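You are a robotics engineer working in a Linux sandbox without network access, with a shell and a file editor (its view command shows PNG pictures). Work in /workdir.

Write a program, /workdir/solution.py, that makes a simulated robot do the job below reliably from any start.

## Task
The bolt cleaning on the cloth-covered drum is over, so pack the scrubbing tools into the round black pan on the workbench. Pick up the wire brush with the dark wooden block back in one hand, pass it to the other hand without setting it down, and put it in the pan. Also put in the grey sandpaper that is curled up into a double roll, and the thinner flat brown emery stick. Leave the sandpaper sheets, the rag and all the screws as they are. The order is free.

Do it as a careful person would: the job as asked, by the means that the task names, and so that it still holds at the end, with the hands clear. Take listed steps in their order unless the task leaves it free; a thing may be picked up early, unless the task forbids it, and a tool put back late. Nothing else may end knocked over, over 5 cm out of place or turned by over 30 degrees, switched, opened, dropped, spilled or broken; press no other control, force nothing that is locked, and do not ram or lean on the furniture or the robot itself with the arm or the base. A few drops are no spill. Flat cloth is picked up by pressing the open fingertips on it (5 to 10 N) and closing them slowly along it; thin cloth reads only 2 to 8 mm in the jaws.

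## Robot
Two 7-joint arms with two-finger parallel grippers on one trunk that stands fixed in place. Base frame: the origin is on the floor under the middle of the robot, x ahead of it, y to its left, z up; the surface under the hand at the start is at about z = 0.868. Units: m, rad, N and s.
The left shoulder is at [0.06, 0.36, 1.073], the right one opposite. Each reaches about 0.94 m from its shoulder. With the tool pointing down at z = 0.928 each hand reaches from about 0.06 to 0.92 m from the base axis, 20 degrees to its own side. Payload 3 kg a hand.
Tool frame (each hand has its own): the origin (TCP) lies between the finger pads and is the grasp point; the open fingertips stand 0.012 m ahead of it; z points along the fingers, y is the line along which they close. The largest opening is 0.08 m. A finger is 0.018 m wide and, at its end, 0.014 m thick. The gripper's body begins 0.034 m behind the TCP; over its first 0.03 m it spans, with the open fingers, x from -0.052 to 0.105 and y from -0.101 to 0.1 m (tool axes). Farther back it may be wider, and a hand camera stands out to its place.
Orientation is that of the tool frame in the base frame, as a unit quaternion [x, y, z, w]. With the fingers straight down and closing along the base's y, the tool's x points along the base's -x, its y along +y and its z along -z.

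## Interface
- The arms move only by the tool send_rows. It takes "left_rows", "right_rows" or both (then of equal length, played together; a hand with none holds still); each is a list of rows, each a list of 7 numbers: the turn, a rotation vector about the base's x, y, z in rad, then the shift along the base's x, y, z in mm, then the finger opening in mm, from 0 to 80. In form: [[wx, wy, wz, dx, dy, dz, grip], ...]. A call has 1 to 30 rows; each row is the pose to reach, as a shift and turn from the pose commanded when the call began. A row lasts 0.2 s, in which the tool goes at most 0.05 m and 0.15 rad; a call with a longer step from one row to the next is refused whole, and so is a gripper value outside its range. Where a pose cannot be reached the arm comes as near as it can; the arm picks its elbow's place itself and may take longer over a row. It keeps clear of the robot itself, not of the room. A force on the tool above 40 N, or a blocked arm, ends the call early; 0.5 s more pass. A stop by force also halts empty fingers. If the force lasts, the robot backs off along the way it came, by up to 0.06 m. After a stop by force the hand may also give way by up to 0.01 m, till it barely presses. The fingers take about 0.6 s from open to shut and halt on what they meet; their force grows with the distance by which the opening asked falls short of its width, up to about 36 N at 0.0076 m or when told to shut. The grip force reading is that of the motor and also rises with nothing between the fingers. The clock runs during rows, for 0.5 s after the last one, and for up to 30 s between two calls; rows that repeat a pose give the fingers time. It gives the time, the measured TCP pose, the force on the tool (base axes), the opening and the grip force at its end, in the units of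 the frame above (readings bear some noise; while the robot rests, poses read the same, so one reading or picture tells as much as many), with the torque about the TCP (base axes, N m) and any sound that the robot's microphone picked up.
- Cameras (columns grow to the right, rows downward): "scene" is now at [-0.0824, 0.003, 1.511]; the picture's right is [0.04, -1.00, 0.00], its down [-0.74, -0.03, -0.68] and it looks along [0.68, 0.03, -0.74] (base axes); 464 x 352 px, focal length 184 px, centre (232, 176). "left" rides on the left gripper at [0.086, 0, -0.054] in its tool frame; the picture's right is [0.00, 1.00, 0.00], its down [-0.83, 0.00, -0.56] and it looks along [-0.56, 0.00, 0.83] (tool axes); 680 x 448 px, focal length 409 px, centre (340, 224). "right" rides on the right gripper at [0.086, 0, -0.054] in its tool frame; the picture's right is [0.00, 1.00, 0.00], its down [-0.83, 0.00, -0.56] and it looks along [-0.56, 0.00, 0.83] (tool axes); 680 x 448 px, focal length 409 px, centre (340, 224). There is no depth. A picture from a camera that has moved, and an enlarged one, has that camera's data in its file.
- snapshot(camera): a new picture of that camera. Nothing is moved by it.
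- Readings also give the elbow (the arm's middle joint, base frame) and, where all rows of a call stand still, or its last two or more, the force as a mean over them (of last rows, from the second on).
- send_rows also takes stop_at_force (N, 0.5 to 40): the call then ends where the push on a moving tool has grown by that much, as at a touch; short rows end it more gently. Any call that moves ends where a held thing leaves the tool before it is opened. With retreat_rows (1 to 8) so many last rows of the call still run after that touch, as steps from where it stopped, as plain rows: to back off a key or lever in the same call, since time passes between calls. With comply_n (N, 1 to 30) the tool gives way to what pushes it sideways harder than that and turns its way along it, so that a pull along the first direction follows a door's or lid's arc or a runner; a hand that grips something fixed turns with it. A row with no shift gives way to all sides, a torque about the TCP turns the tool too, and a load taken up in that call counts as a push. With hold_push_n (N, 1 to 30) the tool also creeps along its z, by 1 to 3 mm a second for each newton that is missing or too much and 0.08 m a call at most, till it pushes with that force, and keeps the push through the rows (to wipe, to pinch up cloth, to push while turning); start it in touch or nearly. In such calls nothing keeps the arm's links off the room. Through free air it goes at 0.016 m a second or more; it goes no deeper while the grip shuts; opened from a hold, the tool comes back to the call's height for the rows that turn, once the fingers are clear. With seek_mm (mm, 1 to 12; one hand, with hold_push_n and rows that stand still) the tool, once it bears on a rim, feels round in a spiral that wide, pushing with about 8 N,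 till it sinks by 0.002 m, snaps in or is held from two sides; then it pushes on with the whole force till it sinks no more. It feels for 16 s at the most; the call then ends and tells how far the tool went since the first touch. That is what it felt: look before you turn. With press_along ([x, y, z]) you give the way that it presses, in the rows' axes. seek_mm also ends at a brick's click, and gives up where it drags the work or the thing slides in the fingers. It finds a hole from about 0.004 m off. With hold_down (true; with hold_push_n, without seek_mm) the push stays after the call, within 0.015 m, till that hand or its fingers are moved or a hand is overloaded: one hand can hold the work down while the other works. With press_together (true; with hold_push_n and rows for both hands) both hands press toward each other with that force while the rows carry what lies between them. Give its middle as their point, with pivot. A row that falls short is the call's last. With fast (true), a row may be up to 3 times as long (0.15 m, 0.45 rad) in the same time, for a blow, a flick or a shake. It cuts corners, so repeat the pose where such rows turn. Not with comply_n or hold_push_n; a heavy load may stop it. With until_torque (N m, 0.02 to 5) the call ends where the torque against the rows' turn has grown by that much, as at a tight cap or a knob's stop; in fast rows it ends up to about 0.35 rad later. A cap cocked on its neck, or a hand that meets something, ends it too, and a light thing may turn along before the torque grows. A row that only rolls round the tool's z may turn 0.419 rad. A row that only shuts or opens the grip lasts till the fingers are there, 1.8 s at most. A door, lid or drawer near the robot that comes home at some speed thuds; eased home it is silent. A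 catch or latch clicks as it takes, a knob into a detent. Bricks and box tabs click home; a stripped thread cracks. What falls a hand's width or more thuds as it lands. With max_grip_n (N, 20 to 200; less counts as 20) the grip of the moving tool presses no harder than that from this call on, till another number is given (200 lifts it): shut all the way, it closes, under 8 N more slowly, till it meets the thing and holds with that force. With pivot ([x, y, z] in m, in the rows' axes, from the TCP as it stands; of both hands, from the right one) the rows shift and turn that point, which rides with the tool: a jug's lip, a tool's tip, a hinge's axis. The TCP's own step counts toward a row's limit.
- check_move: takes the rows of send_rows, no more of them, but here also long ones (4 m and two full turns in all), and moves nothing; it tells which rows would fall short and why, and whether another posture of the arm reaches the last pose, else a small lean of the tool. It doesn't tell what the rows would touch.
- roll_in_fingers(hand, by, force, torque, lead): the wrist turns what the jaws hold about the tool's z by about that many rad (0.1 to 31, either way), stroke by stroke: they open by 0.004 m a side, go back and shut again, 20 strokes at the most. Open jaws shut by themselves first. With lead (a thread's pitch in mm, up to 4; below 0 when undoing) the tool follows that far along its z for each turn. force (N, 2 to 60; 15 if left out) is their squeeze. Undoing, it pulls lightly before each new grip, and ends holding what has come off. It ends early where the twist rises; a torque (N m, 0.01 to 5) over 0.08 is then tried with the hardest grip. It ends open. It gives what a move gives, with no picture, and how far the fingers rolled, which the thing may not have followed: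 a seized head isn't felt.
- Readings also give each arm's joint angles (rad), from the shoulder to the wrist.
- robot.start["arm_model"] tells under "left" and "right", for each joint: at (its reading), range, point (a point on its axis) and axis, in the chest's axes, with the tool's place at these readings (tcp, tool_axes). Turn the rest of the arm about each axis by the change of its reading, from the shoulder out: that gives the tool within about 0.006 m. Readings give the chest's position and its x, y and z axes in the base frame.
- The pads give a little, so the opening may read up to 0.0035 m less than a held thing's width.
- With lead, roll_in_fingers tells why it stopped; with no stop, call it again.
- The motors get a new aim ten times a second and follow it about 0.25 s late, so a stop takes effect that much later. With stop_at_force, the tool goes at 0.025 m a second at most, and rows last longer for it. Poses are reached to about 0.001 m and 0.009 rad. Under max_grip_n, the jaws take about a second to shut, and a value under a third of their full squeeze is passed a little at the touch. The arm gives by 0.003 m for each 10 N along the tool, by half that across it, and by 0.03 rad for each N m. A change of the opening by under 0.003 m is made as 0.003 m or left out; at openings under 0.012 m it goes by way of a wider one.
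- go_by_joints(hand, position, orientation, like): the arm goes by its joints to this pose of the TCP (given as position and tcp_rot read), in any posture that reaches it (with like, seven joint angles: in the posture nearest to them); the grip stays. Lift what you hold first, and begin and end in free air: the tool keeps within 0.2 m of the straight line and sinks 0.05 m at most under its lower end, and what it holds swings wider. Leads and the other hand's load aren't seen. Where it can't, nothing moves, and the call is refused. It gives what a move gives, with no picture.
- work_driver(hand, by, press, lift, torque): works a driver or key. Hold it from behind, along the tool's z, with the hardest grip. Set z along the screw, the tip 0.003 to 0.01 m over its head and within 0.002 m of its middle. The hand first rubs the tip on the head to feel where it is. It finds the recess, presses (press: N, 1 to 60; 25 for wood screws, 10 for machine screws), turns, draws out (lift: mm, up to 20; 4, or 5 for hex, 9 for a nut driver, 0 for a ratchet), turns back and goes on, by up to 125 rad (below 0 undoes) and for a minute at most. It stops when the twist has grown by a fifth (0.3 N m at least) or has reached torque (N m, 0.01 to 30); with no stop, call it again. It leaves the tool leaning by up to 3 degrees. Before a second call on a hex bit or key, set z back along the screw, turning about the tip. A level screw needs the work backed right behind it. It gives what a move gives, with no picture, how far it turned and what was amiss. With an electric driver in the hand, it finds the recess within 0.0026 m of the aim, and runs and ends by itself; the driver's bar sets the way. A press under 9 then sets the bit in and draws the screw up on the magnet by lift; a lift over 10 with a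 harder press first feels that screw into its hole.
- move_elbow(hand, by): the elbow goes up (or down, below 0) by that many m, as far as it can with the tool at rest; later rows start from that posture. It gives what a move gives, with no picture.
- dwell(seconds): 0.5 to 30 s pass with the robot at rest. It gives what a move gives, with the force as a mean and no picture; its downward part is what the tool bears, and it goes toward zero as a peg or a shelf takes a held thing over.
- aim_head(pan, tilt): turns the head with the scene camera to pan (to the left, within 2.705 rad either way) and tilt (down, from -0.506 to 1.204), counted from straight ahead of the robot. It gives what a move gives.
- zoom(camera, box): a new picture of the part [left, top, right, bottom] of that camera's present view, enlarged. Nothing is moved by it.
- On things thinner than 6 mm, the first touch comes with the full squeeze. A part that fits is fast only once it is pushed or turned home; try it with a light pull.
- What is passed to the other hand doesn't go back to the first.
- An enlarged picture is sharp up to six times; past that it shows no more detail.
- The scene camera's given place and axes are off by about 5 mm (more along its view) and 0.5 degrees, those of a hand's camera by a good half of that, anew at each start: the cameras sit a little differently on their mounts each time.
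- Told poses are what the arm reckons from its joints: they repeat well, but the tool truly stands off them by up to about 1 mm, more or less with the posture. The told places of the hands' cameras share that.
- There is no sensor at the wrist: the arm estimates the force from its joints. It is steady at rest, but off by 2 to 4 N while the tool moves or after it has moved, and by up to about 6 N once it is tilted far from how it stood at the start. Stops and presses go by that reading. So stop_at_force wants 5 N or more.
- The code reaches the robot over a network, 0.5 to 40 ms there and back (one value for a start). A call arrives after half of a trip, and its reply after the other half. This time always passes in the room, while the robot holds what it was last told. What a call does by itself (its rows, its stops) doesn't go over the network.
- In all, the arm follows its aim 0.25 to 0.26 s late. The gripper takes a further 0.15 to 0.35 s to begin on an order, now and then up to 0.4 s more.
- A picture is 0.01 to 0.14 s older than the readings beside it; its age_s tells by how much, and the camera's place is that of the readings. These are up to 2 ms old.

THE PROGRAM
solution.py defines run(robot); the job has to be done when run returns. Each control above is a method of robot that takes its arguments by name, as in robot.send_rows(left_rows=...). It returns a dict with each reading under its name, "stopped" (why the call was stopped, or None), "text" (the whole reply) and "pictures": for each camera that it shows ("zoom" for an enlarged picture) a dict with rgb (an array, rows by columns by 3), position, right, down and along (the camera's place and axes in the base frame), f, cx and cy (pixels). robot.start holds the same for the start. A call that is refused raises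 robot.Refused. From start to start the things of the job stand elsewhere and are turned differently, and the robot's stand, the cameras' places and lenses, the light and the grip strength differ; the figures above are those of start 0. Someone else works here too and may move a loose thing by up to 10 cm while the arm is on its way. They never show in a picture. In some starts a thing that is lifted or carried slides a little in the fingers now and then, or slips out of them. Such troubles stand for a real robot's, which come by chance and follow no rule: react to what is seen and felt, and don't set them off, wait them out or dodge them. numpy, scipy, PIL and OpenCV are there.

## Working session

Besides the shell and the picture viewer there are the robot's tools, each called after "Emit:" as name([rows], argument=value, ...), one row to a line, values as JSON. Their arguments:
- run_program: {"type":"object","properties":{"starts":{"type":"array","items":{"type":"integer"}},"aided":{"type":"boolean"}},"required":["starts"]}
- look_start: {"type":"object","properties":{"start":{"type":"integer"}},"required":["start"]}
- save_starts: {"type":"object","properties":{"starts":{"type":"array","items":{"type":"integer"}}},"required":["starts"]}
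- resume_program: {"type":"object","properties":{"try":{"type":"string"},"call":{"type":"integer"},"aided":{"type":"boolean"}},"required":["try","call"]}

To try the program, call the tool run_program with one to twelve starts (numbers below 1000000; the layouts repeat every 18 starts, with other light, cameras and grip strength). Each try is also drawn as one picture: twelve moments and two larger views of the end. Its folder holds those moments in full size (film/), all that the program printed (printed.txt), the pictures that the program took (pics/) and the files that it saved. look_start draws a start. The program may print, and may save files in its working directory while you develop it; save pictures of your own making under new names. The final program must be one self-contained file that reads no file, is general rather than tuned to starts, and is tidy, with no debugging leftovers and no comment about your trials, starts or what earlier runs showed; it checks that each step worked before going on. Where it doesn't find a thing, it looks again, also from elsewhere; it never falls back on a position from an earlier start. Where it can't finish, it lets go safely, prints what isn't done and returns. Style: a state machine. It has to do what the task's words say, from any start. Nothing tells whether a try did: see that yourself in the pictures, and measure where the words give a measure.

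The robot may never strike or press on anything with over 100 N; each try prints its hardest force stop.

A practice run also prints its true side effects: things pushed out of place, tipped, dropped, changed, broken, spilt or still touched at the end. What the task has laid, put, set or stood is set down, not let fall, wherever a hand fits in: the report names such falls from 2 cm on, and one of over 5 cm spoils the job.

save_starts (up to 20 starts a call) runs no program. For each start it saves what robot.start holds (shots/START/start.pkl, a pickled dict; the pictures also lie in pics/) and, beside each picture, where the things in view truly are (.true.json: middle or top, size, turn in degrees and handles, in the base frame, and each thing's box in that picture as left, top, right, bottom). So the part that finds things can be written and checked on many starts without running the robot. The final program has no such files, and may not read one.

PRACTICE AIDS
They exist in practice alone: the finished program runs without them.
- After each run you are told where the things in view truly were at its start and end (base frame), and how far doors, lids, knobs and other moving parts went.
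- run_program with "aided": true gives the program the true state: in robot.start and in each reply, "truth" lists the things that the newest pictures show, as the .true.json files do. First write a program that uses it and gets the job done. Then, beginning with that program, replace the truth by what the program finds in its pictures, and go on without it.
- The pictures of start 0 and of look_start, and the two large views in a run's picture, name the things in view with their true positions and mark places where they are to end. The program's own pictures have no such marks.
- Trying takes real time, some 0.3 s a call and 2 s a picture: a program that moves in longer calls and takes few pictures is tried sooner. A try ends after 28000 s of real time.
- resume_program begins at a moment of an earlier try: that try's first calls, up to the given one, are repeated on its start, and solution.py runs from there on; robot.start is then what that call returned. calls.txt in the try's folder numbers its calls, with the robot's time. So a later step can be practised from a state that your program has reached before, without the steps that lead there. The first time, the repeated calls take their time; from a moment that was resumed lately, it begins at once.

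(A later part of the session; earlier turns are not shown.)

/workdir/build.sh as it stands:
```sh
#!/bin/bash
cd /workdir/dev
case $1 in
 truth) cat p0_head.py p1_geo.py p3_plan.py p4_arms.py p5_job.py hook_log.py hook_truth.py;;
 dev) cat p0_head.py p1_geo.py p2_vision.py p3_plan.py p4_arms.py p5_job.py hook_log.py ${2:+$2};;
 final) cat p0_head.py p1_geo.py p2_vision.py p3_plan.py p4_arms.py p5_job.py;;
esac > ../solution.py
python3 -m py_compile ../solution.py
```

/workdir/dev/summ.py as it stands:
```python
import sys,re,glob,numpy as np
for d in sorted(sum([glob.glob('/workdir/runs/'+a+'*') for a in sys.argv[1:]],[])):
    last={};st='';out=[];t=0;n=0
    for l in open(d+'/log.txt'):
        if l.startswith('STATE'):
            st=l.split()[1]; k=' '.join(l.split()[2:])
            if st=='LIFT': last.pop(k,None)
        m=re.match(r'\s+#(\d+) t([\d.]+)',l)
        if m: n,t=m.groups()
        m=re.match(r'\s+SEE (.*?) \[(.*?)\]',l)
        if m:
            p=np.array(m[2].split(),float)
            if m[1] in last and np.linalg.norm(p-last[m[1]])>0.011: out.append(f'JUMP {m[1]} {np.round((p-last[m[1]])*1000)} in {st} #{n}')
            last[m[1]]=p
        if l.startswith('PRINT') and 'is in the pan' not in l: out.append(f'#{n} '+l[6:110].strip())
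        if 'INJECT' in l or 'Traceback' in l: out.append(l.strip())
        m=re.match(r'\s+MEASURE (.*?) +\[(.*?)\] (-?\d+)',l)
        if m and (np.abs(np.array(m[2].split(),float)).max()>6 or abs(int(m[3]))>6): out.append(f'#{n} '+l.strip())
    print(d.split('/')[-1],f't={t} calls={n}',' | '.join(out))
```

```bash
cd /workdir && ./build.sh dev && tail -8 solution.py && python3 dev/summ.py 023 && df -h /workdir | tail -1
```

```text
        r=f(s,h,*a); D=np.linalg.inv(h.pose)@r.pose; log('    MEASURE',h.kind.name,'same' if r is h else '',np.round(D[:3,3]*1000),'%.0f'%np.degrees(np.arctan2(D[0,2],D[0,0]))); return r
    setattr(Eyes,name,g)
_wrapm('measure_brush'); _wrapm('measure_rod')
def run(robot):
    spy=Spy(robot); job=DevJob(spy); spy.job=job
    try: job.run()
    except Exception: log(_tb.format_exc()); raise
    for n,t in spy.truth.items(): log('END',n,t['centre'],t['yaw'],t['tilt'],t['foot_top_z'])
023_start305 t=166.8 calls=86 INJECT drop sandpaper roll CARRY at [-0.001 -0.1    0.115] | #37 carry: the sandpaper roll left the right hand | #86 Not done: the sandpaper roll fell into the pan and could not be taken up and set down.
023_start306 t=154.4 calls=83 INJECT drop emery stick CARRY at [-0.054 -0.082  0.115] | #22 carry: the emery stick left the left hand | JUMP emery stick [-13. -28.] in INSPECT #45 | JUMP emery stick [ 7. 38.] in APPROACH #47 | #47 approach: there is no room to grasp the emery stick | #60 MEASURE wire brush  [-7.  0.  1.] -0 | JUMP emery stick [ -5. -40.] in INSPECT #79 | JUMP emery stick [-35.  54.] in APPROACH #81 | #81 approach: there is no room to grasp the emery stick | #83 Not done: the emery stick is not in the pan.
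023_start307 t=151.4 calls=76 INJECT drop sandpaper roll CARRY at [-0.05  -0.073  0.115] | #37 carry: the sandpaper roll left the left hand | #76 Not done: the sandpaper roll fell into the pan and could not be taken up and set down.
023_start308 t=176.5 calls=107 INJECT drop emery stick CARRY at [ 0.019 -0.073  0.115] | #19 carry: the emery stick left the left hand | JUMP emery stick [-17.  36.] in NUDGE #30
023_start310 t=159.6 calls=97 INJECT drop sandpaper roll CARRY at [-0.018 -0.069  0.115] | #40 carry: the sandpaper roll left the left hand
023_start311 t=260.5 calls=139 INJECT drop sandpaper roll CARRY at [ 0.005 -0.109  0.115] | #42 carry: the sandpaper roll left the left hand | #50 grasp: the hand met something above the sandpaper roll | #57 grasp: the hand met something above the sandpaper roll | #64 grasp: the hand met something above the sandpaper roll | #70 grasp: the hand met something above the sandpaper roll | #77 grasp: the hand met something above the sandpaper roll | #84 grasp: the hand met something above the sandpaper roll | #91 grasp: the hand met something above the sandpaper roll | #98 grasp: the hand met something above the sandpaper roll | #105 grasp: the hand met something above the sandpaper roll | #118 MEASURE wire brush  [-7.  0. -2.] -1 | #139 Not done: the sandpaper roll is not in the pan.
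/dev/vda        252G  2.6G   79G   4% /
```

Emit:
run_program(starts=[312,313,314,315,316,317,318,319,320,321,322,323])

```text
start 312: the program ran to its end; ended at 155 s after 80 calls; force stops 0; side effects: none; picture: runs/024_start312/film.png
truly, at the start (base frame, m): wire brush middle [0.708, -0.206, 0.893], turned 11.0 degrees; black drain pan middle [0.825, 0.113, 0.901], turned -69.0 degrees; curled sandpaper roll middle [0.544, -0.119, 0.877], turned 117.0 degrees; rolled emery stick middle [0.681, -0.098, 0.874], turned -176.0 degrees; grease tin lid middle [0.6, 0.343, 0.889], turned 95.0 degrees; grease tin middle [0.6, 0.343, 0.878], turned 95.0 degrees; nylon chain guide middle [0.704, 0.339, 0.877], turned 175.0 degrees; polish tin lid middle [0.604, 0.468, 0.889], turned 95.0 degrees; polish tin middle [0.604, 0.468, 0.878], turned 95.0 degrees; grey polishing rag middle [0.601, -0.272, 0.881], its own corners [[0.621, -0.328, 0.871], [0.655, -0.249, 0.875], [0.549, -0.259, 0.873], [0.575, -0.314, 0.878]], 99% lying open; orange fine sandpaper middle [0.544, -0.294, 0.872], its own corners [[0.591, -0.321, 0.869], [0.569, -0.239, 0.869], [0.507, -0.248, 0.888], [0.548, -0.376, 0.872]], 100% lying open; threaded rod middle [0.584, -0.289, 0.871], turned 27.0 degrees; printed cover cloth middle [0.56, -0.309, 0.87], its own corners [[0.806, -0.491, 0.868], [0.766, -0.088, 0.869], [0.3, -0.15, 0.825], [0.394, -0.562, 0.834]], 95% lying open; cast alloy bracket middle [0.593, -0.229, 0.878], turned 153.0 degrees; hex bolt middle [0.523, -0.358, 0.872], turned 44.0 degrees; flange bolt middle [0.552, -0.23, 0.874], turned 170.0 degrees
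truly, at the end (base frame, m): wire brush middle [0.828, 0.122, 0.899], turned -9.0 degrees; black drain pan middle [0.826, 0.113, 0.901], turned -70.0 degrees; curled sandpaper roll middle [0.81, 0.069, 0.881], turned 161.0 degrees; rolled emery stick middle [0.84, 0.156, 0.878], turned 163.0 degrees; polish tin lid middle [0.604, 0.468, 0.889], turned 95.0 degrees; square screw tub middle [0.622, -0.453, 0.898], turned 100.0 degrees; polish tin middle [0.604, 0.468, 0.878], turned 95.0 degrees; steel wash pan middle [0.663, 0.609, 0.898], turned 95.0 degrees; pan head screw middle [0.522, -0.419, 0.872], turned 136.0 degrees; clip nut middle [0.535, -0.398, 0.871], turned 143.0 degrees; grease tin lid middle [0.6, 0.343, 0.889], turned 95.0 degrees; pan head screw middle [0.535, -0.38, 0.872], turned 50.0 degrees; long bolt middle [0.72, -0.433, 0.874], turned 30.0 degrees; long bolt middle [0.514, -0.365, 0.872], turned -144.0 degrees; grease tin middle [0.6, 0.343, 0.878], turned 95.0 degrees; hex bolt middle [0.523, -0.358, 0.872], turned 44.0 degrees
The emery stick is in the pan.
The sandpaper roll is in the pan.
The wire brush is in the pan.

start 313: the program ran to its end; ended at 158 s after 92 calls; force stops 0; side effects: none; picture: runs/024_start313/film.png
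truly, at the start (base frame, m): wire brush middle [0.699, -0.117, 0.893], turned 2.0 degrees; black drain pan middle [0.781, 0.191, 0.901], turned -166.0 degrees; curled sandpaper roll middle [0.54, -0.026, 0.877], turned -162.0 degrees; rolled emery stick middle [0.689, -0.006, 0.874], turned 175.0 degrees; square screw tub middle [0.576, -0.348, 0.898], turned 91.0 degrees; grey polishing rag middle [0.583, -0.166, 0.881], its own corners [[0.595, -0.225, 0.871], [0.64, -0.151, 0.875], [0.534, -0.145, 0.873], [0.551, -0.203, 0.878]], 99% lying open; printed cover cloth middle [0.537, -0.197, 0.87], its own corners [[0.752, -0.414, 0.868], [0.775, -0.01, 0.869], [0.305, 0.0, 0.825], [0.335, -0.421, 0.834]], 95% lying open; threaded rod middle [0.564, -0.181, 0.871], turned 19.0 degrees; worn grey sandpaper middle [0.634, -0.22, 0.869], its own corners [[0.707, -0.226, 0.869], [0.685, -0.164, 0.869], [0.569, -0.218, 0.869], [0.577, -0.273, 0.869]], 100% lying open; orange fine sandpaper middle [0.524, -0.179, 0.872], its own corners [[0.567, -0.213, 0.869], [0.557, -0.129, 0.869], [0.494, -0.128, 0.888], [0.515, -0.261, 0.872]], 100% lying open; cast alloy bracket middle [0.582, -0.122, 0.878], turned 144.0 degrees; flange bolt middle [0.541, -0.117, 0.874], turned 161.0 degrees; long bolt middle [0.676, -0.343, 0.874], turned 22.0 degrees; grease tin lid middle [0.676, 0.441, 0.889], turned 86.0 degrees; grey sandpaper strip middle [0.719, -0.295, 0.869], its own corners [[0.779, -0.301, 0.874], [0.757, -0.254, 0.869], [0.659, -0.291, 0.869], [0.681, -0.334, 0.869]], 100% lying open; grease tin middle [0.676, 0.441, 0.878], turned 86.0 degrees
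truly, at the end (base frame, m): wire brush middle [0.778, 0.2, 0.901], turned -2.0 degrees; black drain pan middle [0.778, 0.191, 0.901], turned -166.0 degrees; curled sandpaper roll middle [0.767, 0.146, 0.88], turned 169.0 degrees; rolled emery stick middle [0.789, 0.242, 0.877], turned 168.0 degrees; grease tin lid middle [0.676, 0.441, 0.889], turned 86.0 degrees; polish tin lid middle [0.7, 0.565, 0.889], turned 86.0 degrees; grease tin middle [0.676, 0.441, 0.878], turned 86.0 degrees; polish tin middle [0.7, 0.565, 0.878], turned 86.0 degrees; square screw tub middle [0.576, -0.348, 0.898], turned 91.0 degrees; long bolt middle [0.676, -0.343, 0.874], turned 22.0 degrees; nylon chain guide middle [0.779, 0.422, 0.877], turned 166.0 degrees; steel wash pan middle [0.78, 0.695, 0.898], turned 86.0 degrees; tan sandpaper strip middle [0.728, -0.319, 0.869], its own corners [[0.767, -0.319, 0.872], [0.762, -0.289, 0.869], [0.687, -0.318, 0.869], [0.698, -0.348, 0.869]], 100% lying open; grey sandpaper strip middle [0.719, -0.295, 0.869], its own corners [[0.779, -0.301, 0.874], [0.757, -0.254, 0.869], [0.659, -0.291, 0.869], [0.681, -0.334, 0.869]], 100% lying open; worn grey sandpaper middle [0.634, -0.22, 0.869], its own corners [[0.707, -0.226, 0.869], [0.685, -0.164, 0.869], [0.569, -0.218, 0.869], [0.577, -0.273, 0.869]], 100% lying open; alloy brake lever middle [0.894, 0.508, 0.874], turned 94.0 degrees
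The emery stick is in the pan.
The sandpaper roll is in the pan.
The wire brush is in the pan.

start 314: the program ran to its end; ended at 145 s after 77 calls; force stops 0; side effects: none; picture: runs/024_start314/film.png
truly, at the start (base frame, m): wire brush middle [0.677, -0.347, 0.893], turned 2.0 degrees; black drain pan middle [0.766, -0.031, 0.901], turned -167.0 degrees; curled sandpaper roll middle [0.519, -0.228, 0.877], turned -143.0 degrees; rolled emery stick middle [0.665, -0.236, 0.874], turned 176.0 degrees; grease tin lid middle [0.647, 0.211, 0.889], turned 87.0 degrees; fairing screw middle [0.381, -0.284, 0.876], turned 87.0 degrees; red trim screw middle [0.367, -0.458, 0.873], turned 107.0 degrees; grease tin middle [0.647, 0.211, 0.878], turned 87.0 degrees; flange bolt middle [0.519, -0.349, 0.874], turned 162.0 degrees; orange fine sandpaper middle [0.502, -0.411, 0.872], its own corners [[0.545, -0.444, 0.869], [0.534, -0.361, 0.869], [0.471, -0.36, 0.888], [0.494, -0.493, 0.872]], 100% lying open; fairing screw middle [0.364, -0.245, 0.875], turned 90.0 degrees; flange bolt middle [0.363, -0.474, 0.876], turned 59.0 degrees; long bolt middle [0.385, -0.482, 0.873], turned 37.0 degrees; pan head screw middle [0.361, -0.485, 0.878], turned -133.0 degrees; pan head screw middle [0.379, -0.496, 0.88], turned 29.0 degrees; pan head screw middle [0.379, -0.484, 0.872], turned 47.0 degrees
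truly, at the end (base frame, m): wire brush middle [0.772, -0.043, 0.9], turned -163.0 degrees; black drain pan middle [0.768, -0.03, 0.901], turned -167.0 degrees; curled sandpaper roll middle [0.753, 0.014, 0.88], turned -162.0 degrees; rolled emery stick middle [0.784, -0.083, 0.877], turned -164.0 degrees; square screw tub middle [0.557, -0.58, 0.898], turned 92.0 degrees; long bolt middle [0.656, -0.573, 0.874], turned 22.0 degrees; worn grey sandpaper middle [0.613, -0.451, 0.869], its own corners [[0.685, -0.456, 0.869], [0.663, -0.394, 0.869], [0.547, -0.45, 0.869], [0.556, -0.504, 0.869]], 100% lying open; grey polishing rag middle [0.561, -0.397, 0.881], its own corners [[0.574, -0.456, 0.871], [0.618, -0.382, 0.873], [0.512, -0.377, 0.873], [0.529, -0.435, 0.878]], 100% lying open; printed cover cloth middle [0.515, -0.428, 0.87], its own corners [[0.733, -0.643, 0.868], [0.752, -0.238, 0.869], [0.281, -0.235, 0.825], [0.316, -0.655, 0.834]], 95% lying open; grey sandpaper strip middle [0.699, -0.525, 0.869], its own corners [[0.758, -0.53, 0.873], [0.736, -0.483, 0.869], [0.639, -0.521, 0.869], [0.661, -0.564, 0.869]], 100% lying open; orange fine sandpaper middle [0.502, -0.411, 0.872], its own corners [[0.545, -0.444, 0.869], [0.534, -0.361, 0.869], [0.471, -0.36, 0.888], [0.494, -0.493, 0.872]], 100% lying open; tan sandpaper strip middle [0.708, -0.548, 0.869], its own corners [[0.746, -0.548, 0.872], [0.742, -0.518, 0.869], [0.667, -0.548, 0.869], [0.678, -0.578, 0.869]], 100% lying open; steel wash pan middle [0.747, 0.466, 0.898], turned 87.0 degrees; cast alloy bracket middle [0.559, -0.353, 0.878], turned 145.0 degrees; polish tin lid middle [0.669, 0.335, 0.889], turned 87.0 degrees; polish tin middle [0.669, 0.335, 0.878], turned 87.0 degrees
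The emery stick is in the pan.
The sandpaper roll is in the pan.
The wire brush is in the pan.

start 315: the program ran to its end; ended at 149 s after 82 calls; force stops 0; side effects: none; picture: runs/024_start315/film.png
truly, at the start (base frame, m): wire brush middle [0.728, -0.251, 0.893], turned 2.0 degrees; black drain pan middle [0.824, 0.031, 0.901], turned 157.0 degrees; curled sandpaper roll middle [0.537, -0.127, 0.877], turned -54.0 degrees; rolled emery stick middle [0.718, -0.14, 0.874], turned 175.0 degrees; fairing screw middle [0.433, -0.184, 0.876], turned 86.0 degrees; red trim screw middle [0.417, -0.358, 0.873], turned 106.0 degrees; orange fine sandpaper middle [0.552, -0.313, 0.872], its own corners [[0.595, -0.346, 0.869], [0.585, -0.263, 0.869], [0.522, -0.261, 0.888], [0.543, -0.395, 0.872]], 100% lying open; flange bolt middle [0.57, -0.251, 0.874], turned 161.0 degrees; flange bolt middle [0.413, -0.374, 0.876], turned 58.0 degrees; pan head screw middle [0.429, -0.396, 0.88], turned 28.0 degrees; pan head screw middle [0.411, -0.385, 0.878], turned -134.0 degrees; long bolt middle [0.435, -0.382, 0.873], turned 36.0 degrees; fairing screw middle [0.416, -0.145, 0.875], turned 89.0 degrees; pan head screw middle [0.429, -0.384, 0.872], turned 47.0 degrees; hex bolt middle [0.522, -0.373, 0.872], turned 35.0 degrees; flange bolt middle [0.409, -0.383, 0.874], turned 120.0 degrees
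truly, at the end (base frame, m): wire brush middle [0.826, 0.039, 0.899], turned -11.0 degrees; black drain pan middle [0.824, 0.03, 0.901], turned 156.0 degrees; curled sandpaper roll middle [0.813, -0.013, 0.881], turned -15.0 degrees; rolled emery stick middle [0.843, 0.079, 0.877], turned 160.0 degrees; square screw tub middle [0.605, -0.482, 0.898], turned 91.0 degrees; clip nut middle [0.527, -0.415, 0.871], turned 134.0 degrees; long bolt middle [0.705, -0.477, 0.874], turned 22.0 degrees; pan head screw middle [0.53, -0.396, 0.872], turned 41.0 degrees; polish tin lid middle [0.728, 0.431, 0.889], turned 86.0 degrees; hex bolt middle [0.522, -0.373, 0.872], turned 35.0 degrees; polish tin middle [0.728, 0.431, 0.878], turned 86.0 degrees; printed cover cloth middle [0.566, -0.33, 0.87], its own corners [[0.781, -0.547, 0.868], [0.804, -0.143, 0.868], [0.333, -0.134, 0.826], [0.364, -0.555, 0.834]], 95% lying open; worn grey sandpaper middle [0.663, -0.354, 0.869], its own corners [[0.735, -0.36, 0.869], [0.714, -0.297, 0.869], [0.597, -0.352, 0.869], [0.606, -0.406, 0.869]], 100% lying open; tan sandpaper strip middle [0.757, -0.452, 0.869], its own corners [[0.795, -0.453, 0.872], [0.791, -0.423, 0.869], [0.716, -0.451, 0.869], [0.727, -0.482, 0.869]], 100% lying open; grey sandpaper strip middle [0.748, -0.429, 0.869], its own corners [[0.807, -0.435, 0.874], [0.786, -0.387, 0.869], [0.688, -0.425, 0.869], [0.71, -0.468, 0.869]], 100% lying open; orange fine sandpaper middle [0.552, -0.313, 0.872], its own corners [[0.595, -0.346, 0.869], [0.585, -0.263, 0.869], [0.522, -0.261, 0.888], [0.543, -0.395, 0.872]], 100% lying open
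The emery stick is in the pan.
The sandpaper roll is in the pan.
The wire brush is in the pan.

start 316: the program ran to its end; ended at 135 s after 79 calls; force stops 0; side effects: none; picture: runs/024_start316/film.png
truly, at the start (base frame, m): wire brush middle [0.695, -0.203, 0.893], turned 5.0 degrees; black drain pan middle [0.711, 0.139, 0.901], turned 10.0 degrees; curled sandpaper roll middle [0.367, -0.224, 0.877], turned 20.0 degrees; rolled emery stick middle [0.679, -0.093, 0.874], turned 178.0 degrees; grey polishing rag middle [0.582, -0.259, 0.881], its own corners [[0.596, -0.317, 0.871], [0.638, -0.241, 0.875], [0.532, -0.241, 0.873], [0.551, -0.297, 0.878]], 99% lying open; grease tin lid middle [0.641, 0.353, 0.889], turned 89.0 degrees; worn grey sandpaper middle [0.636, -0.31, 0.869], its own corners [[0.708, -0.312, 0.869], [0.683, -0.25, 0.869], [0.57, -0.311, 0.869], [0.581, -0.365, 0.869]], 100% lying open; printed cover cloth middle [0.537, -0.292, 0.87], its own corners [[0.764, -0.496, 0.868], [0.764, -0.092, 0.869], [0.294, -0.108, 0.826], [0.348, -0.527, 0.834]], 95% lying open; square screw tub middle [0.585, -0.441, 0.898], turned 94.0 degrees; orange fine sandpaper middle [0.523, -0.275, 0.872], its own corners [[0.567, -0.306, 0.869], [0.553, -0.223, 0.869], [0.49, -0.225, 0.888], [0.518, -0.357, 0.872]], 100% lying open; cast alloy bracket middle [0.578, -0.215, 0.878], turned 147.0 degrees; grease tin middle [0.641, 0.353, 0.878], turned 89.0 degrees; yellow paper scrap middle [0.581, -0.182, 0.869], its own corners [[0.585, -0.197, 0.869], [0.597, -0.183, 0.869], [0.575, -0.169, 0.869], [0.567, -0.181, 0.869]], 100% lying open; long bolt middle [0.684, -0.43, 0.874], turned 25.0 degrees; grey sandpaper strip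 middle [0.724, -0.38, 0.869], its own corners [[0.784, -0.383, 0.874], [0.76, -0.336, 0.869], [0.664, -0.379, 0.869], [0.689, -0.421, 0.869]], 100% lying open; tan sandpaper strip middle [0.735, -0.403, 0.869], its own corners [[0.773, -0.401, 0.872], [0.767, -0.372, 0.869], [0.694, -0.404, 0.869], [0.706, -0.434, 0.869]], 100% lying open
truly, at the end (base frame, m): wire brush middle [0.704, 0.128, 0.899], turned 160.0 degrees; black drain pan middle [0.708, 0.139, 0.901], turned 10.0 degrees; curled sandpaper roll middle [0.695, 0.094, 0.882], turned -17.0 degrees; rolled emery stick middle [0.719, 0.188, 0.877], turned 162.0 degrees; polish tin lid middle [0.658, 0.478, 0.889], turned 89.0 degrees; square screw tub middle [0.585, -0.441, 0.898], turned 94.0 degrees; polish tin middle [0.658, 0.478, 0.878], turned 89.0 degrees; long bolt middle [0.684, -0.43, 0.874], turned 25.0 degrees; grease tin lid middle [0.641, 0.353, 0.889], turned 89.0 degrees; steel wash pan middle [0.73, 0.612, 0.898], turned 89.0 degrees; grease tin middle [0.641, 0.353, 0.878], turned 89.0 degrees; tan sandpaper strip middle [0.735, -0.403, 0.869], its own corners [[0.773, -0.401, 0.872], [0.767, -0.372, 0.869], [0.694, -0.404, 0.869], [0.706, -0.434, 0.869]], 100% lying open; grey sandpaper strip middle [0.724, -0.38, 0.869], its own corners [[0.784, -0.383, 0.873], [0.76, -0.336, 0.869], [0.664, -0.379, 0.869], [0.689, -0.421, 0.869]], 100% lying open; worn grey sandpaper middle [0.636, -0.31, 0.869], its own corners [[0.708, -0.312, 0.869], [0.683, -0.25, 0.869], [0.57, -0.311, 0.869], [0.581, -0.365, 0.869]], 100% lying open; printed cover cloth middle [0.537, -0.292, 0.87], its own corners [[0.764, -0.496, 0.868], [0.765, -0.091, 0.87], [0.294, -0.108, 0.825], [0.348, -0.527, 0.834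]], 95% lying open; nylon chain guide middle [0.744, 0.34, 0.877], turned 169.0 degrees
The emery stick is in the pan.
The sandpaper roll is in the pan.
The wire brush is in the pan.

start 317: the program ran to its end; ended at 134 s after 76 calls; force stops 0; side effects: none; picture: runs/024_start317/film.png
truly, at the start (base frame, m): wire brush middle [0.764, -0.179, 0.893], turned 11.0 degrees; black drain pan middle [0.788, 0.143, 0.901], turned -51.0 degrees; curled sandpaper roll middle [0.592, -0.077, 0.878], turned 65.0 degrees; rolled emery stick middle [0.737, -0.071, 0.874], turned -176.0 degrees; hex bolt middle [0.58, -0.332, 0.872], turned 44.0 degrees; long bolt middle [0.571, -0.339, 0.872], turned -144.0 degrees; hex bolt middle [0.558, -0.347, 0.873], turned -169.0 degrees; pan head screw middle [0.571, -0.367, 0.875], turned 104.0 degrees; pan head screw middle [0.591, -0.353, 0.872], turned 50.0 degrees; orange fine sandpaper middle [0.6, -0.268, 0.872], its own corners [[0.648, -0.294, 0.869], [0.625, -0.213, 0.869], [0.563, -0.222, 0.888], [0.604, -0.35, 0.872]], 100% lying open; pan head screw middle [0.575, -0.374, 0.872], turned 162.0 degrees; flange bolt middle [0.55, -0.395, 0.877], turned 41.0 degrees; flange bolt middle [0.54, -0.366, 0.873], turned -90.0 degrees; printed cover cloth middle [0.616, -0.283, 0.87], its own corners [[0.863, -0.464, 0.868], [0.822, -0.061, 0.869], [0.356, -0.125, 0.825], [0.452, -0.536, 0.834]], 95% lying open; pan head screw middle [0.56, -0.387, 0.875], turned -167.0 degrees; clip nut middle [0.591, -0.372, 0.871], turned 143.0 degrees
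truly, at the end (base frame, m): wire brush middle [0.786, 0.136, 0.903], turned 173.0 degrees; black drain pan middle [0.787, 0.143, 0.901], turned -51.0 degrees; curled sandpaper roll middle [0.781, 0.098, 0.881], turned 171.0 degrees; rolled emery stick middle [0.794, 0.201, 0.877], turned 174.0 degrees; polish tin lid middle [0.659, 0.495, 0.889], turned 95.0 degrees; polish tin middle [0.659, 0.495, 0.878], turned 95.0 degrees; flange bolt middle [0.564, -0.443, 0.873], turned 44.0 degrees; fairing screw middle [0.542, -0.44, 0.876], turned 95.0 degrees; square screw tub middle [0.679, -0.427, 0.898], turned 100.0 degrees; pan head screw middle [0.521, -0.436, 0.872], turned -149.0 degrees; pan head screw middle [0.54, -0.424, 0.872], turned 117.0 degrees; pan head screw middle [0.553, -0.413, 0.875], turned 33.0 degrees; flange bolt middle [0.536, -0.417, 0.874], turned -59.0 degrees; pan head screw middle [0.526, -0.407, 0.88], turned 93.0 degrees; pan head screw middle [0.531, -0.408, 0.876], turned -27.0 degrees; flange bolt middle [0.55, -0.395, 0.877], turned 41.0 degrees
The emery stick is in the pan.
The sandpaper roll is in the pan.
The wire brush is in the pan.

start 318: the program ran to its end; ended at 188 s after 100 calls; force stops 0; side effects: none; picture: runs/024_start318/film.png
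truly, at the start (base frame, m): wire brush middle [0.748, -0.229, 0.893], turned 5.0 degrees; black drain pan middle [0.877, 0.064, 0.901], turned 127.0 degrees; curled sandpaper roll middle [0.537, -0.131, 0.877], turned -140.0 degrees; rolled emery stick middle [0.732, -0.119, 0.874], turned 178.0 degrees; hex bolt middle [0.549, -0.362, 0.872], turned 38.0 degrees; hex bolt middle [0.526, -0.375, 0.873], turned -175.0 degrees; long bolt middle [0.54, -0.369, 0.872], turned -150.0 degrees; pan head screw middle [0.537, -0.397, 0.875], turned 98.0 degrees; flange bolt middle [0.514, -0.422, 0.877], turned 36.0 degrees; flange bolt middle [0.507, -0.392, 0.873], turned -96.0 degrees; pan head screw middle [0.559, -0.385, 0.872], turned 44.0 degrees; pan head screw middle [0.525, -0.415, 0.875], turned -173.0 degrees; pan head screw middle [0.54, -0.404, 0.872], turned 156.0 degrees; long bolt middle [0.515, -0.402, 0.872], turned -100.0 degrees; orange fine sandpaper middle [0.576, -0.301, 0.872], its own corners [[0.621, -0.332, 0.869], [0.607, -0.249, 0.869], [0.544, -0.251, 0.888], [0.572, -0.383, 0.872]], 100% lying open; clip nut middle [0.557, -0.404, 0.871], turned 137.0 degrees
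truly, at the end (base frame, m): wire brush middle [0.879, 0.07, 0.9], turned -16.0 degrees; black drain pan middle [0.877, 0.063, 0.901], turned 127.0 degrees; curled sandpaper roll middle [0.867, 0.022, 0.88], turned 164.0 degrees; rolled emery stick middle [0.891, 0.104, 0.877], turned 164.0 degrees; square screw tub middle [0.639, -0.467, 0.898], turned 94.0 degrees; pan head screw middle [0.543, -0.423, 0.872], turned 130.0 degrees; polish tin lid middle [0.711, 0.452, 0.889], turned 89.0 degrees; pan head screw middle [0.54, -0.404, 0.872], turned 156.0 degrees; clip nut middle [0.557, -0.404, 0.871], turned 137.0 degrees; pan head screw middle [0.537, -0.397, 0.875], turned 98.0 degrees; long bolt middle [0.515, -0.402, 0.872], turned -100.0 degrees; polish tin middle [0.711, 0.452, 0.878], turned 89.0 degrees; pan head screw middle [0.559, -0.385, 0.872], turned 44.0 degrees; long bolt middle [0.54, -0.369, 0.872], turned -150.0 degrees; hex bolt middle [0.549, -0.362, 0.872], turned 38.0 degrees; long bolt middle [0.738, -0.456, 0.874], turned 25.0 degrees
The emery stick is in the pan.
The sandpaper roll is in the pan.
The wire brush is in the pan.

start 319: the program ran to its end; ended at 130 s after 79 calls; force stops 0; side effects: none; picture: runs/024_start319/film.png
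truly, at the start (base frame, m): wire brush middle [0.667, -0.212, 0.893], turned 4.0 degrees; black drain pan middle [0.749, 0.121, 0.901], turned 107.0 degrees; curled sandpaper roll middle [0.525, -0.112, 0.877], turned -34.0 degrees; rolled emery stick middle [0.653, -0.101, 0.874], turned 177.0 degrees; grease tin lid middle [0.624, 0.346, 0.889], turned 88.0 degrees; square screw tub middle [0.552, -0.447, 0.898], turned 93.0 degrees; grease tin middle [0.624, 0.346, 0.878], turned 88.0 degrees; grey polishing rag middle [0.553, -0.265, 0.881], its own corners [[0.566, -0.323, 0.871], [0.609, -0.248, 0.875], [0.503, -0.246, 0.873], [0.522, -0.303, 0.878]], 99% lying open; worn grey sandpaper middle [0.606, -0.317, 0.869], its own corners [[0.678, -0.32, 0.869], [0.654, -0.258, 0.869], [0.54, -0.317, 0.869], [0.55, -0.371, 0.869]], 100% lying open; printed cover cloth middle [0.508, -0.297, 0.87], its own corners [[0.73, -0.506, 0.868], [0.739, -0.102, 0.869], [0.268, -0.108, 0.825], [0.313, -0.528, 0.834]], 95% lying open; threaded rod middle [0.534, -0.28, 0.871], turned 20.0 degrees; long bolt middle [0.651, -0.438, 0.874], turned 24.0 degrees; orange fine sandpaper middle [0.493, -0.28, 0.872], its own corners [[0.537, -0.312, 0.869], [0.525, -0.228, 0.869], [0.462, -0.229, 0.888], [0.487, -0.362, 0.872]], 100% lying open; nylon chain guide middle [0.728, 0.33, 0.877], turned 168.0 degrees; grey sandpaper strip middle [0.693, -0.389, 0.869], its own corners [[0.753, -0.393, 0.874], [0.729, -0.346, 0.869], [0.633, -0.387, 0.869], [0.656, -0.429, 0.869]], 100% lying open; cast alloy bracket middle [0.55, -0.221, 0.878], turned 146.0 degrees
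truly, at the end (base frame, m): wire brush middle [0.749, 0.131, 0.901], turned -12.0 degrees; black drain pan middle [0.746, 0.121, 0.901], turned 107.0 degrees; curled sandpaper roll middle [0.732, 0.077, 0.88], turned -18.0 degrees; rolled emery stick middle [0.761, 0.168, 0.877], turned 160.0 degrees; polish tin lid middle [0.644, 0.47, 0.889], turned 88.0 degrees; square screw tub middle [0.553, -0.446, 0.898], turned 93.0 degrees; polish tin middle [0.644, 0.47, 0.878], turned 88.0 degrees; long bolt middle [0.651, -0.438, 0.874], turned 24.0 degrees; steel wash pan middle [0.719, 0.602, 0.898], turned 88.0 degrees; grease tin lid middle [0.624, 0.346, 0.889], turned 88.0 degrees; tan sandpaper strip middle [0.703, -0.412, 0.869], its own corners [[0.741, -0.411, 0.872], [0.736, -0.381, 0.869], [0.662, -0.412, 0.869], [0.674, -0.443, 0.869]], 100% lying open; grey sandpaper strip middle [0.693, -0.389, 0.869], its own corners [[0.753, -0.393, 0.873], [0.729, -0.346, 0.869], [0.633, -0.387, 0.869], [0.656, -0.429, 0.869]], 100% lying open; worn grey sandpaper middle [0.606, -0.317, 0.869], its own corners [[0.678, -0.32, 0.869], [0.654, -0.259, 0.869], [0.54, -0.317, 0.869], [0.55, -0.371, 0.869]], 100% lying open; nylon chain guide middle [0.728, 0.33, 0.877], turned 168.0 degrees; printed cover cloth middle [0.508, -0.297, 0.87], its own corners [[0.73, -0.506, 0.868], [0.74, -0.101, 0.869], [0.268, -0.108, 0.825], [0.313, -0.528, 0.834]], 95% lying open; grey polishing rag middle [0.553, -0.265, 0.881], its own corners [[0.566, -0.323, 0.871], [0.609, -0.248, 0.873], [0.503, -0.246, 0.873], [0.522, -0.303, 0.878]], 100% lying open
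The emery stick is in the pan.
The sandpaper roll is in the pan.
The wire brush is in the pan.

start 320: the program ran to its end; ended at 130 s after 79 calls; force stops 0; side effects: none; picture: runs/024_start320/film.png
truly, at the start (base frame, m): wire brush middle [0.649, -0.207, 0.893], turned 3.0 degrees; black drain pan middle [0.76, 0.1, 0.901], turned -80.0 degrees; curled sandpaper roll middle [0.445, -0.098, 0.877], turned 102.0 degrees; rolled emery stick middle [0.637, -0.097, 0.874], turned 176.0 degrees; square screw tub middle [0.529, -0.44, 0.898], turned 92.0 degrees; grey polishing rag middle [0.533, -0.258, 0.881], its own corners [[0.546, -0.317, 0.871], [0.59, -0.242, 0.875], [0.484, -0.238, 0.873], [0.502, -0.295, 0.878]], 99% lying open; worn grey sandpaper middle [0.585, -0.311, 0.869], its own corners [[0.657, -0.316, 0.869], [0.635, -0.254, 0.869], [0.52, -0.31, 0.869], [0.529, -0.365, 0.869]], 100% lying open; printed cover cloth middle [0.488, -0.289, 0.87], its own corners [[0.706, -0.503, 0.868], [0.723, -0.099, 0.869], [0.252, -0.096, 0.825], [0.289, -0.516, 0.834]], 95% lying open; orange fine sandpaper middle [0.474, -0.272, 0.872], its own corners [[0.517, -0.305, 0.869], [0.506, -0.221, 0.869], [0.443, -0.221, 0.888], [0.466, -0.354, 0.872]], 100% lying open; long bolt middle [0.629, -0.434, 0.874], turned 23.0 degrees; cast alloy bracket middle [0.531, -0.214, 0.878], turned 145.0 degrees; grease tin lid middle [0.617, 0.351, 0.889], turned 87.0 degrees; grey sandpaper strip middle [0.671, -0.385, 0.869], its own corners [[0.731, -0.39, 0.874], [0.708, -0.343, 0.869], [0.611, -0.382, 0.869], [0.634, -0.424, 0.869]], 100% lying open; tan sandpaper strip middle [0.681, -0.408, 0.869], its own corners [[0.719, -0.408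, 0.872], [0.714, -0.378, 0.869], [0.64, -0.408, 0.869], [0.651, -0.438, 0.869]], 100% lying open; grease tin middle [0.617, 0.351, 0.878], turned 87.0 degrees; yellow paper scrap middle [0.536, -0.182, 0.869], its own corners [[0.54, -0.197, 0.869], [0.552, -0.183, 0.869], [0.53, -0.168, 0.869], [0.522, -0.18, 0.869]], 100% lying open
truly, at the end (base frame, m): wire brush middle [0.757, 0.114, 0.898], turned -2.0 degrees; black drain pan middle [0.756, 0.099, 0.901], turned -79.0 degrees; curled sandpaper roll middle [0.745, 0.054, 0.88], turned 168.0 degrees; rolled emery stick middle [0.764, 0.156, 0.877], turned 169.0 degrees; polish tin lid middle [0.639, 0.475, 0.889], turned 87.0 degrees; square screw tub middle [0.529, -0.44, 0.898], turned 92.0 degrees; polish tin middle [0.639, 0.475, 0.878], turned 87.0 degrees; long bolt middle [0.629, -0.434, 0.874], turned 23.0 degrees; steel wash pan middle [0.717, 0.606, 0.898], turned 87.0 degrees; grease tin lid middle [0.617, 0.351, 0.889], turned 87.0 degrees; tan sandpaper strip middle [0.681, -0.408, 0.869], its own corners [[0.719, -0.408, 0.872], [0.714, -0.378, 0.869], [0.64, -0.408, 0.869], [0.651, -0.438, 0.869]], 100% lying open; grease tin middle [0.617, 0.351, 0.878], turned 87.0 degrees; grey sandpaper strip middle [0.671, -0.385, 0.869], its own corners [[0.731, -0.39, 0.874], [0.708, -0.343, 0.869], [0.611, -0.382, 0.869], [0.634, -0.424, 0.869]], 100% lying open; worn grey sandpaper middle [0.585, -0.311, 0.869], its own corners [[0.657, -0.316, 0.869], [0.635, -0.254, 0.869], [0.52, -0.31, 0.869], [0.529, -0.365, 0.869]], 100% lying open; nylon chain guide middle [0.72, 0.333, 0.877], turned 167.0 degrees; printed cover cloth middle [0.488, -0.289, 0.87], its own corners [[0.706, -0.503, 0.868],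 [0.723, -0.098, 0.869], [0.252, -0.096, 0.825], [0.289, -0.516, 0.834]], 95% lying open
The emery stick is in the pan.
The sandpaper roll is in the pan.
The wire brush is in the pan.

start 321: the program ran to its end; ended at 153 s after 80 calls; force stops 0; side effects: none; picture: runs/024_start321/film.png
truly, at the start (base frame, m): wire brush middle [0.738, -0.085, 0.893], turned 10.0 degrees; black drain pan middle [0.807, 0.217, 0.901], turned 109.0 degrees; curled sandpaper roll middle [0.513, -0.061, 0.877], turned 150.0 degrees; rolled emery stick middle [0.712, 0.023, 0.874], turned -176.0 degrees; grease tin lid middle [0.634, 0.464, 0.889], turned 94.0 degrees; grease tin middle [0.634, 0.464, 0.878], turned 94.0 degrees; square screw tub middle [0.65, -0.331, 0.898], turned 99.0 degrees; grey polishing rag middle [0.63, -0.15, 0.881], its own corners [[0.65, -0.207, 0.871], [0.685, -0.127, 0.875], [0.579, -0.137, 0.873], [0.604, -0.192, 0.878]], 99% lying open; pan head screw middle [0.563, -0.257, 0.872], turned 49.0 degrees; printed cover cloth middle [0.589, -0.187, 0.87], its own corners [[0.833, -0.371, 0.868], [0.797, 0.032, 0.869], [0.331, -0.026, 0.825], [0.422, -0.438, 0.834]], 95% lying open; clip nut middle [0.563, -0.276, 0.871], turned 142.0 degrees; orange fine sandpaper middle [0.573, -0.172, 0.872], its own corners [[0.621, -0.199, 0.869], [0.599, -0.117, 0.869], [0.536, -0.125, 0.888], [0.576, -0.254, 0.872]], 100% lying open; threaded rod middle [0.614, -0.167, 0.871], turned 26.0 degrees; nylon chain guide middle [0.738, 0.46, 0.877], turned 174.0 degrees; worn grey sandpaper middle [0.689, -0.196, 0.869], its own corners [[0.761, -0.192, 0.869], [0.731, -0.133, 0.869], [0.624, -0.204, 0.869], [0.64, -0.256, 0.869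]], 100% lying open; cast alloy bracket middle [0.622, -0.107, 0.878], turned 152.0 degrees
truly, at the end (base frame, m): wire brush middle [0.806, 0.212, 0.904], turned 178.0 degrees; black drain pan middle [0.807, 0.217, 0.901], turned 109.0 degrees; curled sandpaper roll middle [0.806, 0.171, 0.88], turned 179.0 degrees; rolled emery stick middle [0.806, 0.269, 0.877], turned 177.0 degrees; grease tin lid middle [0.634, 0.464, 0.889], turned 94.0 degrees; polish tin lid middle [0.64, 0.59, 0.889], turned 94.0 degrees; grease tin middle [0.634, 0.464, 0.878], turned 94.0 degrees; polish tin middle [0.64, 0.59, 0.878], turned 94.0 degrees; nylon chain guide middle [0.738, 0.46, 0.877], turned 174.0 degrees; square screw tub middle [0.65, -0.331, 0.898], turned 99.0 degrees; flange bolt middle [0.535, -0.347, 0.873], turned 44.0 degrees; pan head screw middle [0.524, -0.317, 0.875], turned 33.0 degrees; steel wash pan middle [0.699, 0.73, 0.898], turned 94.0 degrees; pan head screw middle [0.551, -0.296, 0.872], turned 135.0 degrees; long bolt middle [0.528, -0.304, 0.873], turned 19.0 degrees; pan head screw middle [0.532, -0.29, 0.875], turned -168.0 degrees
The emery stick is in the pan.
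The sandpaper roll is in the pan.
The wire brush is in the pan.

start 322: the program ran to its end; ended at 189 s after 102 calls; force stops 0; side effects: none; picture: runs/024_start322/film.png
truly, at the start (base frame, m): wire brush middle [0.759, -0.254, 0.893], turned 5.0 degrees; black drain pan middle [0.81, 0.055, 0.901], turned -112.0 degrees; curled sandpaper roll middle [0.534, -0.179, 0.877], turned 122.0 degrees; rolled emery stick middle [0.743, -0.144, 0.874], turned 178.0 degrees; flange bolt middle [0.523, -0.446, 0.877], turned 35.0 degrees; pan head screw middle [0.546, -0.421, 0.875], turned 98.0 degrees; hex bolt middle [0.536, -0.399, 0.873], turned -175.0 degrees; pan head screw middle [0.534, -0.439, 0.875], turned -173.0 degrees; flange bolt middle [0.516, -0.416, 0.873], turned -96.0 degrees; long bolt middle [0.549, -0.392, 0.872], turned -150.0 degrees; long bolt middle [0.524, -0.425, 0.872], turned -100.0 degrees; pan head screw middle [0.497, -0.455, 0.88], turned 87.0 degrees; pan head screw middle [0.55, -0.428, 0.872], turned 156.0 degrees; hex bolt middle [0.559, -0.386, 0.872], turned 38.0 degrees; pan head screw middle [0.568, -0.409, 0.872], turned 43.0 degrees; pan head screw middle [0.502, -0.457, 0.876], turned -33.0 degrees
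truly, at the end (base frame, m): wire brush middle [0.813, 0.068, 0.899], turned -11.0 degrees; black drain pan middle [0.811, 0.054, 0.901], turned -112.0 degrees; curled sandpaper roll middle [0.796, 0.009, 0.88], turned 163.0 degrees; rolled emery stick middle [0.832, 0.102, 0.877], turned 165.0 degrees; square screw tub middle [0.648, -0.491, 0.898], turned 94.0 degrees; flange bolt middle [0.531, -0.495, 0.873], turned 38.0 degrees; pan head screw middle [0.523, -0.464, 0.875], turned 27.0 degrees; pan head screw middle [0.552, -0.446, 0.872], turned 130.0 degrees; pan head screw middle [0.534, -0.439, 0.875], turned -173.0 degrees; long bolt middle [0.528, -0.452, 0.873], turned 13.0 degrees; pan head screw middle [0.55, -0.428, 0.872], turned 156.0 degrees; clip nut middle [0.566, -0.427, 0.871], turned 137.0 degrees; pan head screw middle [0.546, -0.421, 0.875], turned 98.0 degrees; long bolt middle [0.524, -0.425, 0.872], turned -100.0 degrees; pan head screw middle [0.568, -0.409, 0.872], turned 43.0 degrees; hex bolt middle [0.536, -0.399, 0.873], turned -175.0 degrees
The emery stick is in the pan.
The sandpaper roll is in the pan.
The wire brush is in the pan.

start 323: the program ran to its end; ended at 140 s after 78 calls; force stops 0; side effects: none; picture: runs/024_start323/film.png
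truly, at the start (base frame, m): wire brush middle [0.826, -0.334, 0.893], turned 4.0 degrees; black drain pan middle [0.801, 0.014, 0.901], turned 88.0 degrees; curled sandpaper roll middle [0.524, -0.374, 0.877], turned 0.0 degrees; rolled emery stick middle [0.812, -0.224, 0.874], turned 177.0 degrees; brake pad pin middle [0.485, -0.425, 0.872], turned 156.0 degrees; fairing screw middle [0.529, -0.279, 0.876], turned 88.0 degrees; red trim screw middle [0.519, -0.453, 0.873], turned 109.0 degrees; fairing screw middle [0.496, -0.455, 0.875], turned 86.0 degrees; flange bolt middle [0.516, -0.47, 0.876], turned 60.0 degrees; fairing screw middle [0.51, -0.241, 0.875], turned 92.0 degrees; pan head screw middle [0.514, -0.481, 0.878], turned -132.0 degrees; fairing screw middle [0.498, -0.476, 0.876], turned 95.0 degrees; flange bolt middle [0.512, -0.479, 0.874], turned 123.0 degrees; long bolt middle [0.539, -0.477, 0.873], turned 39.0 degrees; pan head screw middle [0.533, -0.491, 0.88], turned 30.0 degrees; pan head screw middle [0.532, -0.479, 0.872], turned 49.0 degrees
truly, at the end (base frame, m): wire brush middle [0.801, 0.001, 0.9], turned 163.0 degrees; black drain pan middle [0.804, 0.014, 0.901], turned 89.0 degrees; curled sandpaper roll middle [0.821, 0.061, 0.89], turned -18.0 degrees; rolled emery stick middle [0.825, 0.058, 0.877], turned 156.0 degrees; pan head screw middle [0.562, -0.533, 0.88], turned 86.0 degrees; flange bolt middle [0.588, -0.524, 0.877], turned 35.0 degrees; pan head screw middle [0.568, -0.535, 0.876], turned -33.0 degrees; pan head screw middle [0.539, -0.545, 0.878], turned 101.0 degrees; pan head screw middle [0.599, -0.517, 0.875], turned -174.0 degrees; pan head screw middle [0.588, -0.542, 0.875], turned 26.0 degrees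; pan head screw middle [0.533, -0.491, 0.88], turned 30.0 degrees; long bolt middle [0.548, -0.517, 0.876], turned 107.0 degrees; pan head screw middle [0.57, -0.529, 0.874], turned -85.0 degrees; flange bolt middle [0.572, -0.544, 0.874], turned -65.0 degrees; flange bolt middle [0.573, -0.517, 0.873], turned -98.0 degrees; long bolt middle [0.593, -0.53, 0.873], turned 13.0 degrees
The emery stick is in the pan.
The sandpaper roll is in the pan.
The wire brush is in the pan.
```

```bash
cd /workdir && python3 dev/summ.py 024; grep -n "STATE\|GROUND\|PANCHECK" runs/024_start318/log.txt | tr '\n' ';' | sed 's/STATE //g' | cut -c1-2500; echo; grep -n "STATE\|GROUND\|PANCHECK" runs/024_start322/log.txt | tr '\n' ';' | sed 's/STATE //g'| cut -c1-2500
```

```text
024_start312 t=154.8 calls=80 
024_start313 t=158.1 calls=92 
024_start314 t=144.7 calls=77 
024_start315 t=149.1 calls=82 
024_start316 t=135.2 calls=79 
024_start317 t=134.0 calls=76 #55 MEASURE wire brush  [-8. -0.  1.] 1
024_start318 t=188.1 calls=100 
024_start319 t=129.7 calls=79 
024_start320 t=130.0 calls=79 
024_start321 t=153.1 calls=80 #59 MEASURE wire brush  [-9. -0. -0.] -1
024_start322 t=189.4 calls=102 #81 MEASURE wire brush  [-7. -0. -3.] -1
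024_start323 t=140.4 calls=78 #54 MEASURE wire brush  [ 7. -0. -0.] -0
1:SURVEY None;50:CHOOSE None;51:APPROACH emery stick;66:GRASP emery stick;74:LIFT emery stick;79:    GROUND 0.17;81:CARRY emery stick;84:    PANCHECK 1.00 0.22 [5. 2.];86:SET_DOWN emery stick;93:INSPECT emery stick;102:CHOOSE emery stick;103:APPROACH sandpaper roll;115:GRASP sandpaper roll;121:LIFT sandpaper roll;126:    GROUND 0.04;128:CARRY sandpaper roll;131:    PANCHECK 0.96 0.15 [-1. -1.];133:SET_DOWN sandpaper roll;140:INSPECT sandpaper roll;151:CHOOSE sandpaper roll;152:APPROACH wire brush;166:GRASP wire brush;172:LIFT wire brush;175:SHOW wire brush;180:PASS wire brush;189:SHOW wire brush;194:CARRY wire brush;199:    PANCHECK 0.95 0.34 [1. 0.];200:SET_DOWN wire brush;207:INSPECT wire brush;220:CHOOSE wire brush;221:FINISH wire brush;

1:SURVEY None;63:CHOOSE None;64:APPROACH emery stick;81:GRASP emery stick;87:LIFT emery stick;92:    GROUND 0.12;94:CARRY emery stick;97:    PANCHECK 1.00 0.19 [2. 5.];99:SET_DOWN emery stick;106:INSPECT emery stick;115:CHOOSE emery stick;116:APPROACH sandpaper roll;127:GRASP sandpaper roll;133:LIFT sandpaper roll;138:    GROUND 0.02;140:CARRY sandpaper roll;143:    PANCHECK 0.93 0.18 [-2. -2.];145:SET_DOWN sandpaper roll;152:INSPECT sandpaper roll;163:CHOOSE sandpaper roll;164:APPROACH wire brush;178:GRASP wire brush;184:LIFT wire brush;187:SHOW wire brush;192:PASS wire brush;201:SHOW wire brush;206:CARRY wire brush;210:    PANCHECK 0.96 0.32 [ 0. -1.];211:SET_DOWN wire brush;218:INSPECT wire brush;231:CHOOSE wire brush;232:FINISH wire brush;
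```

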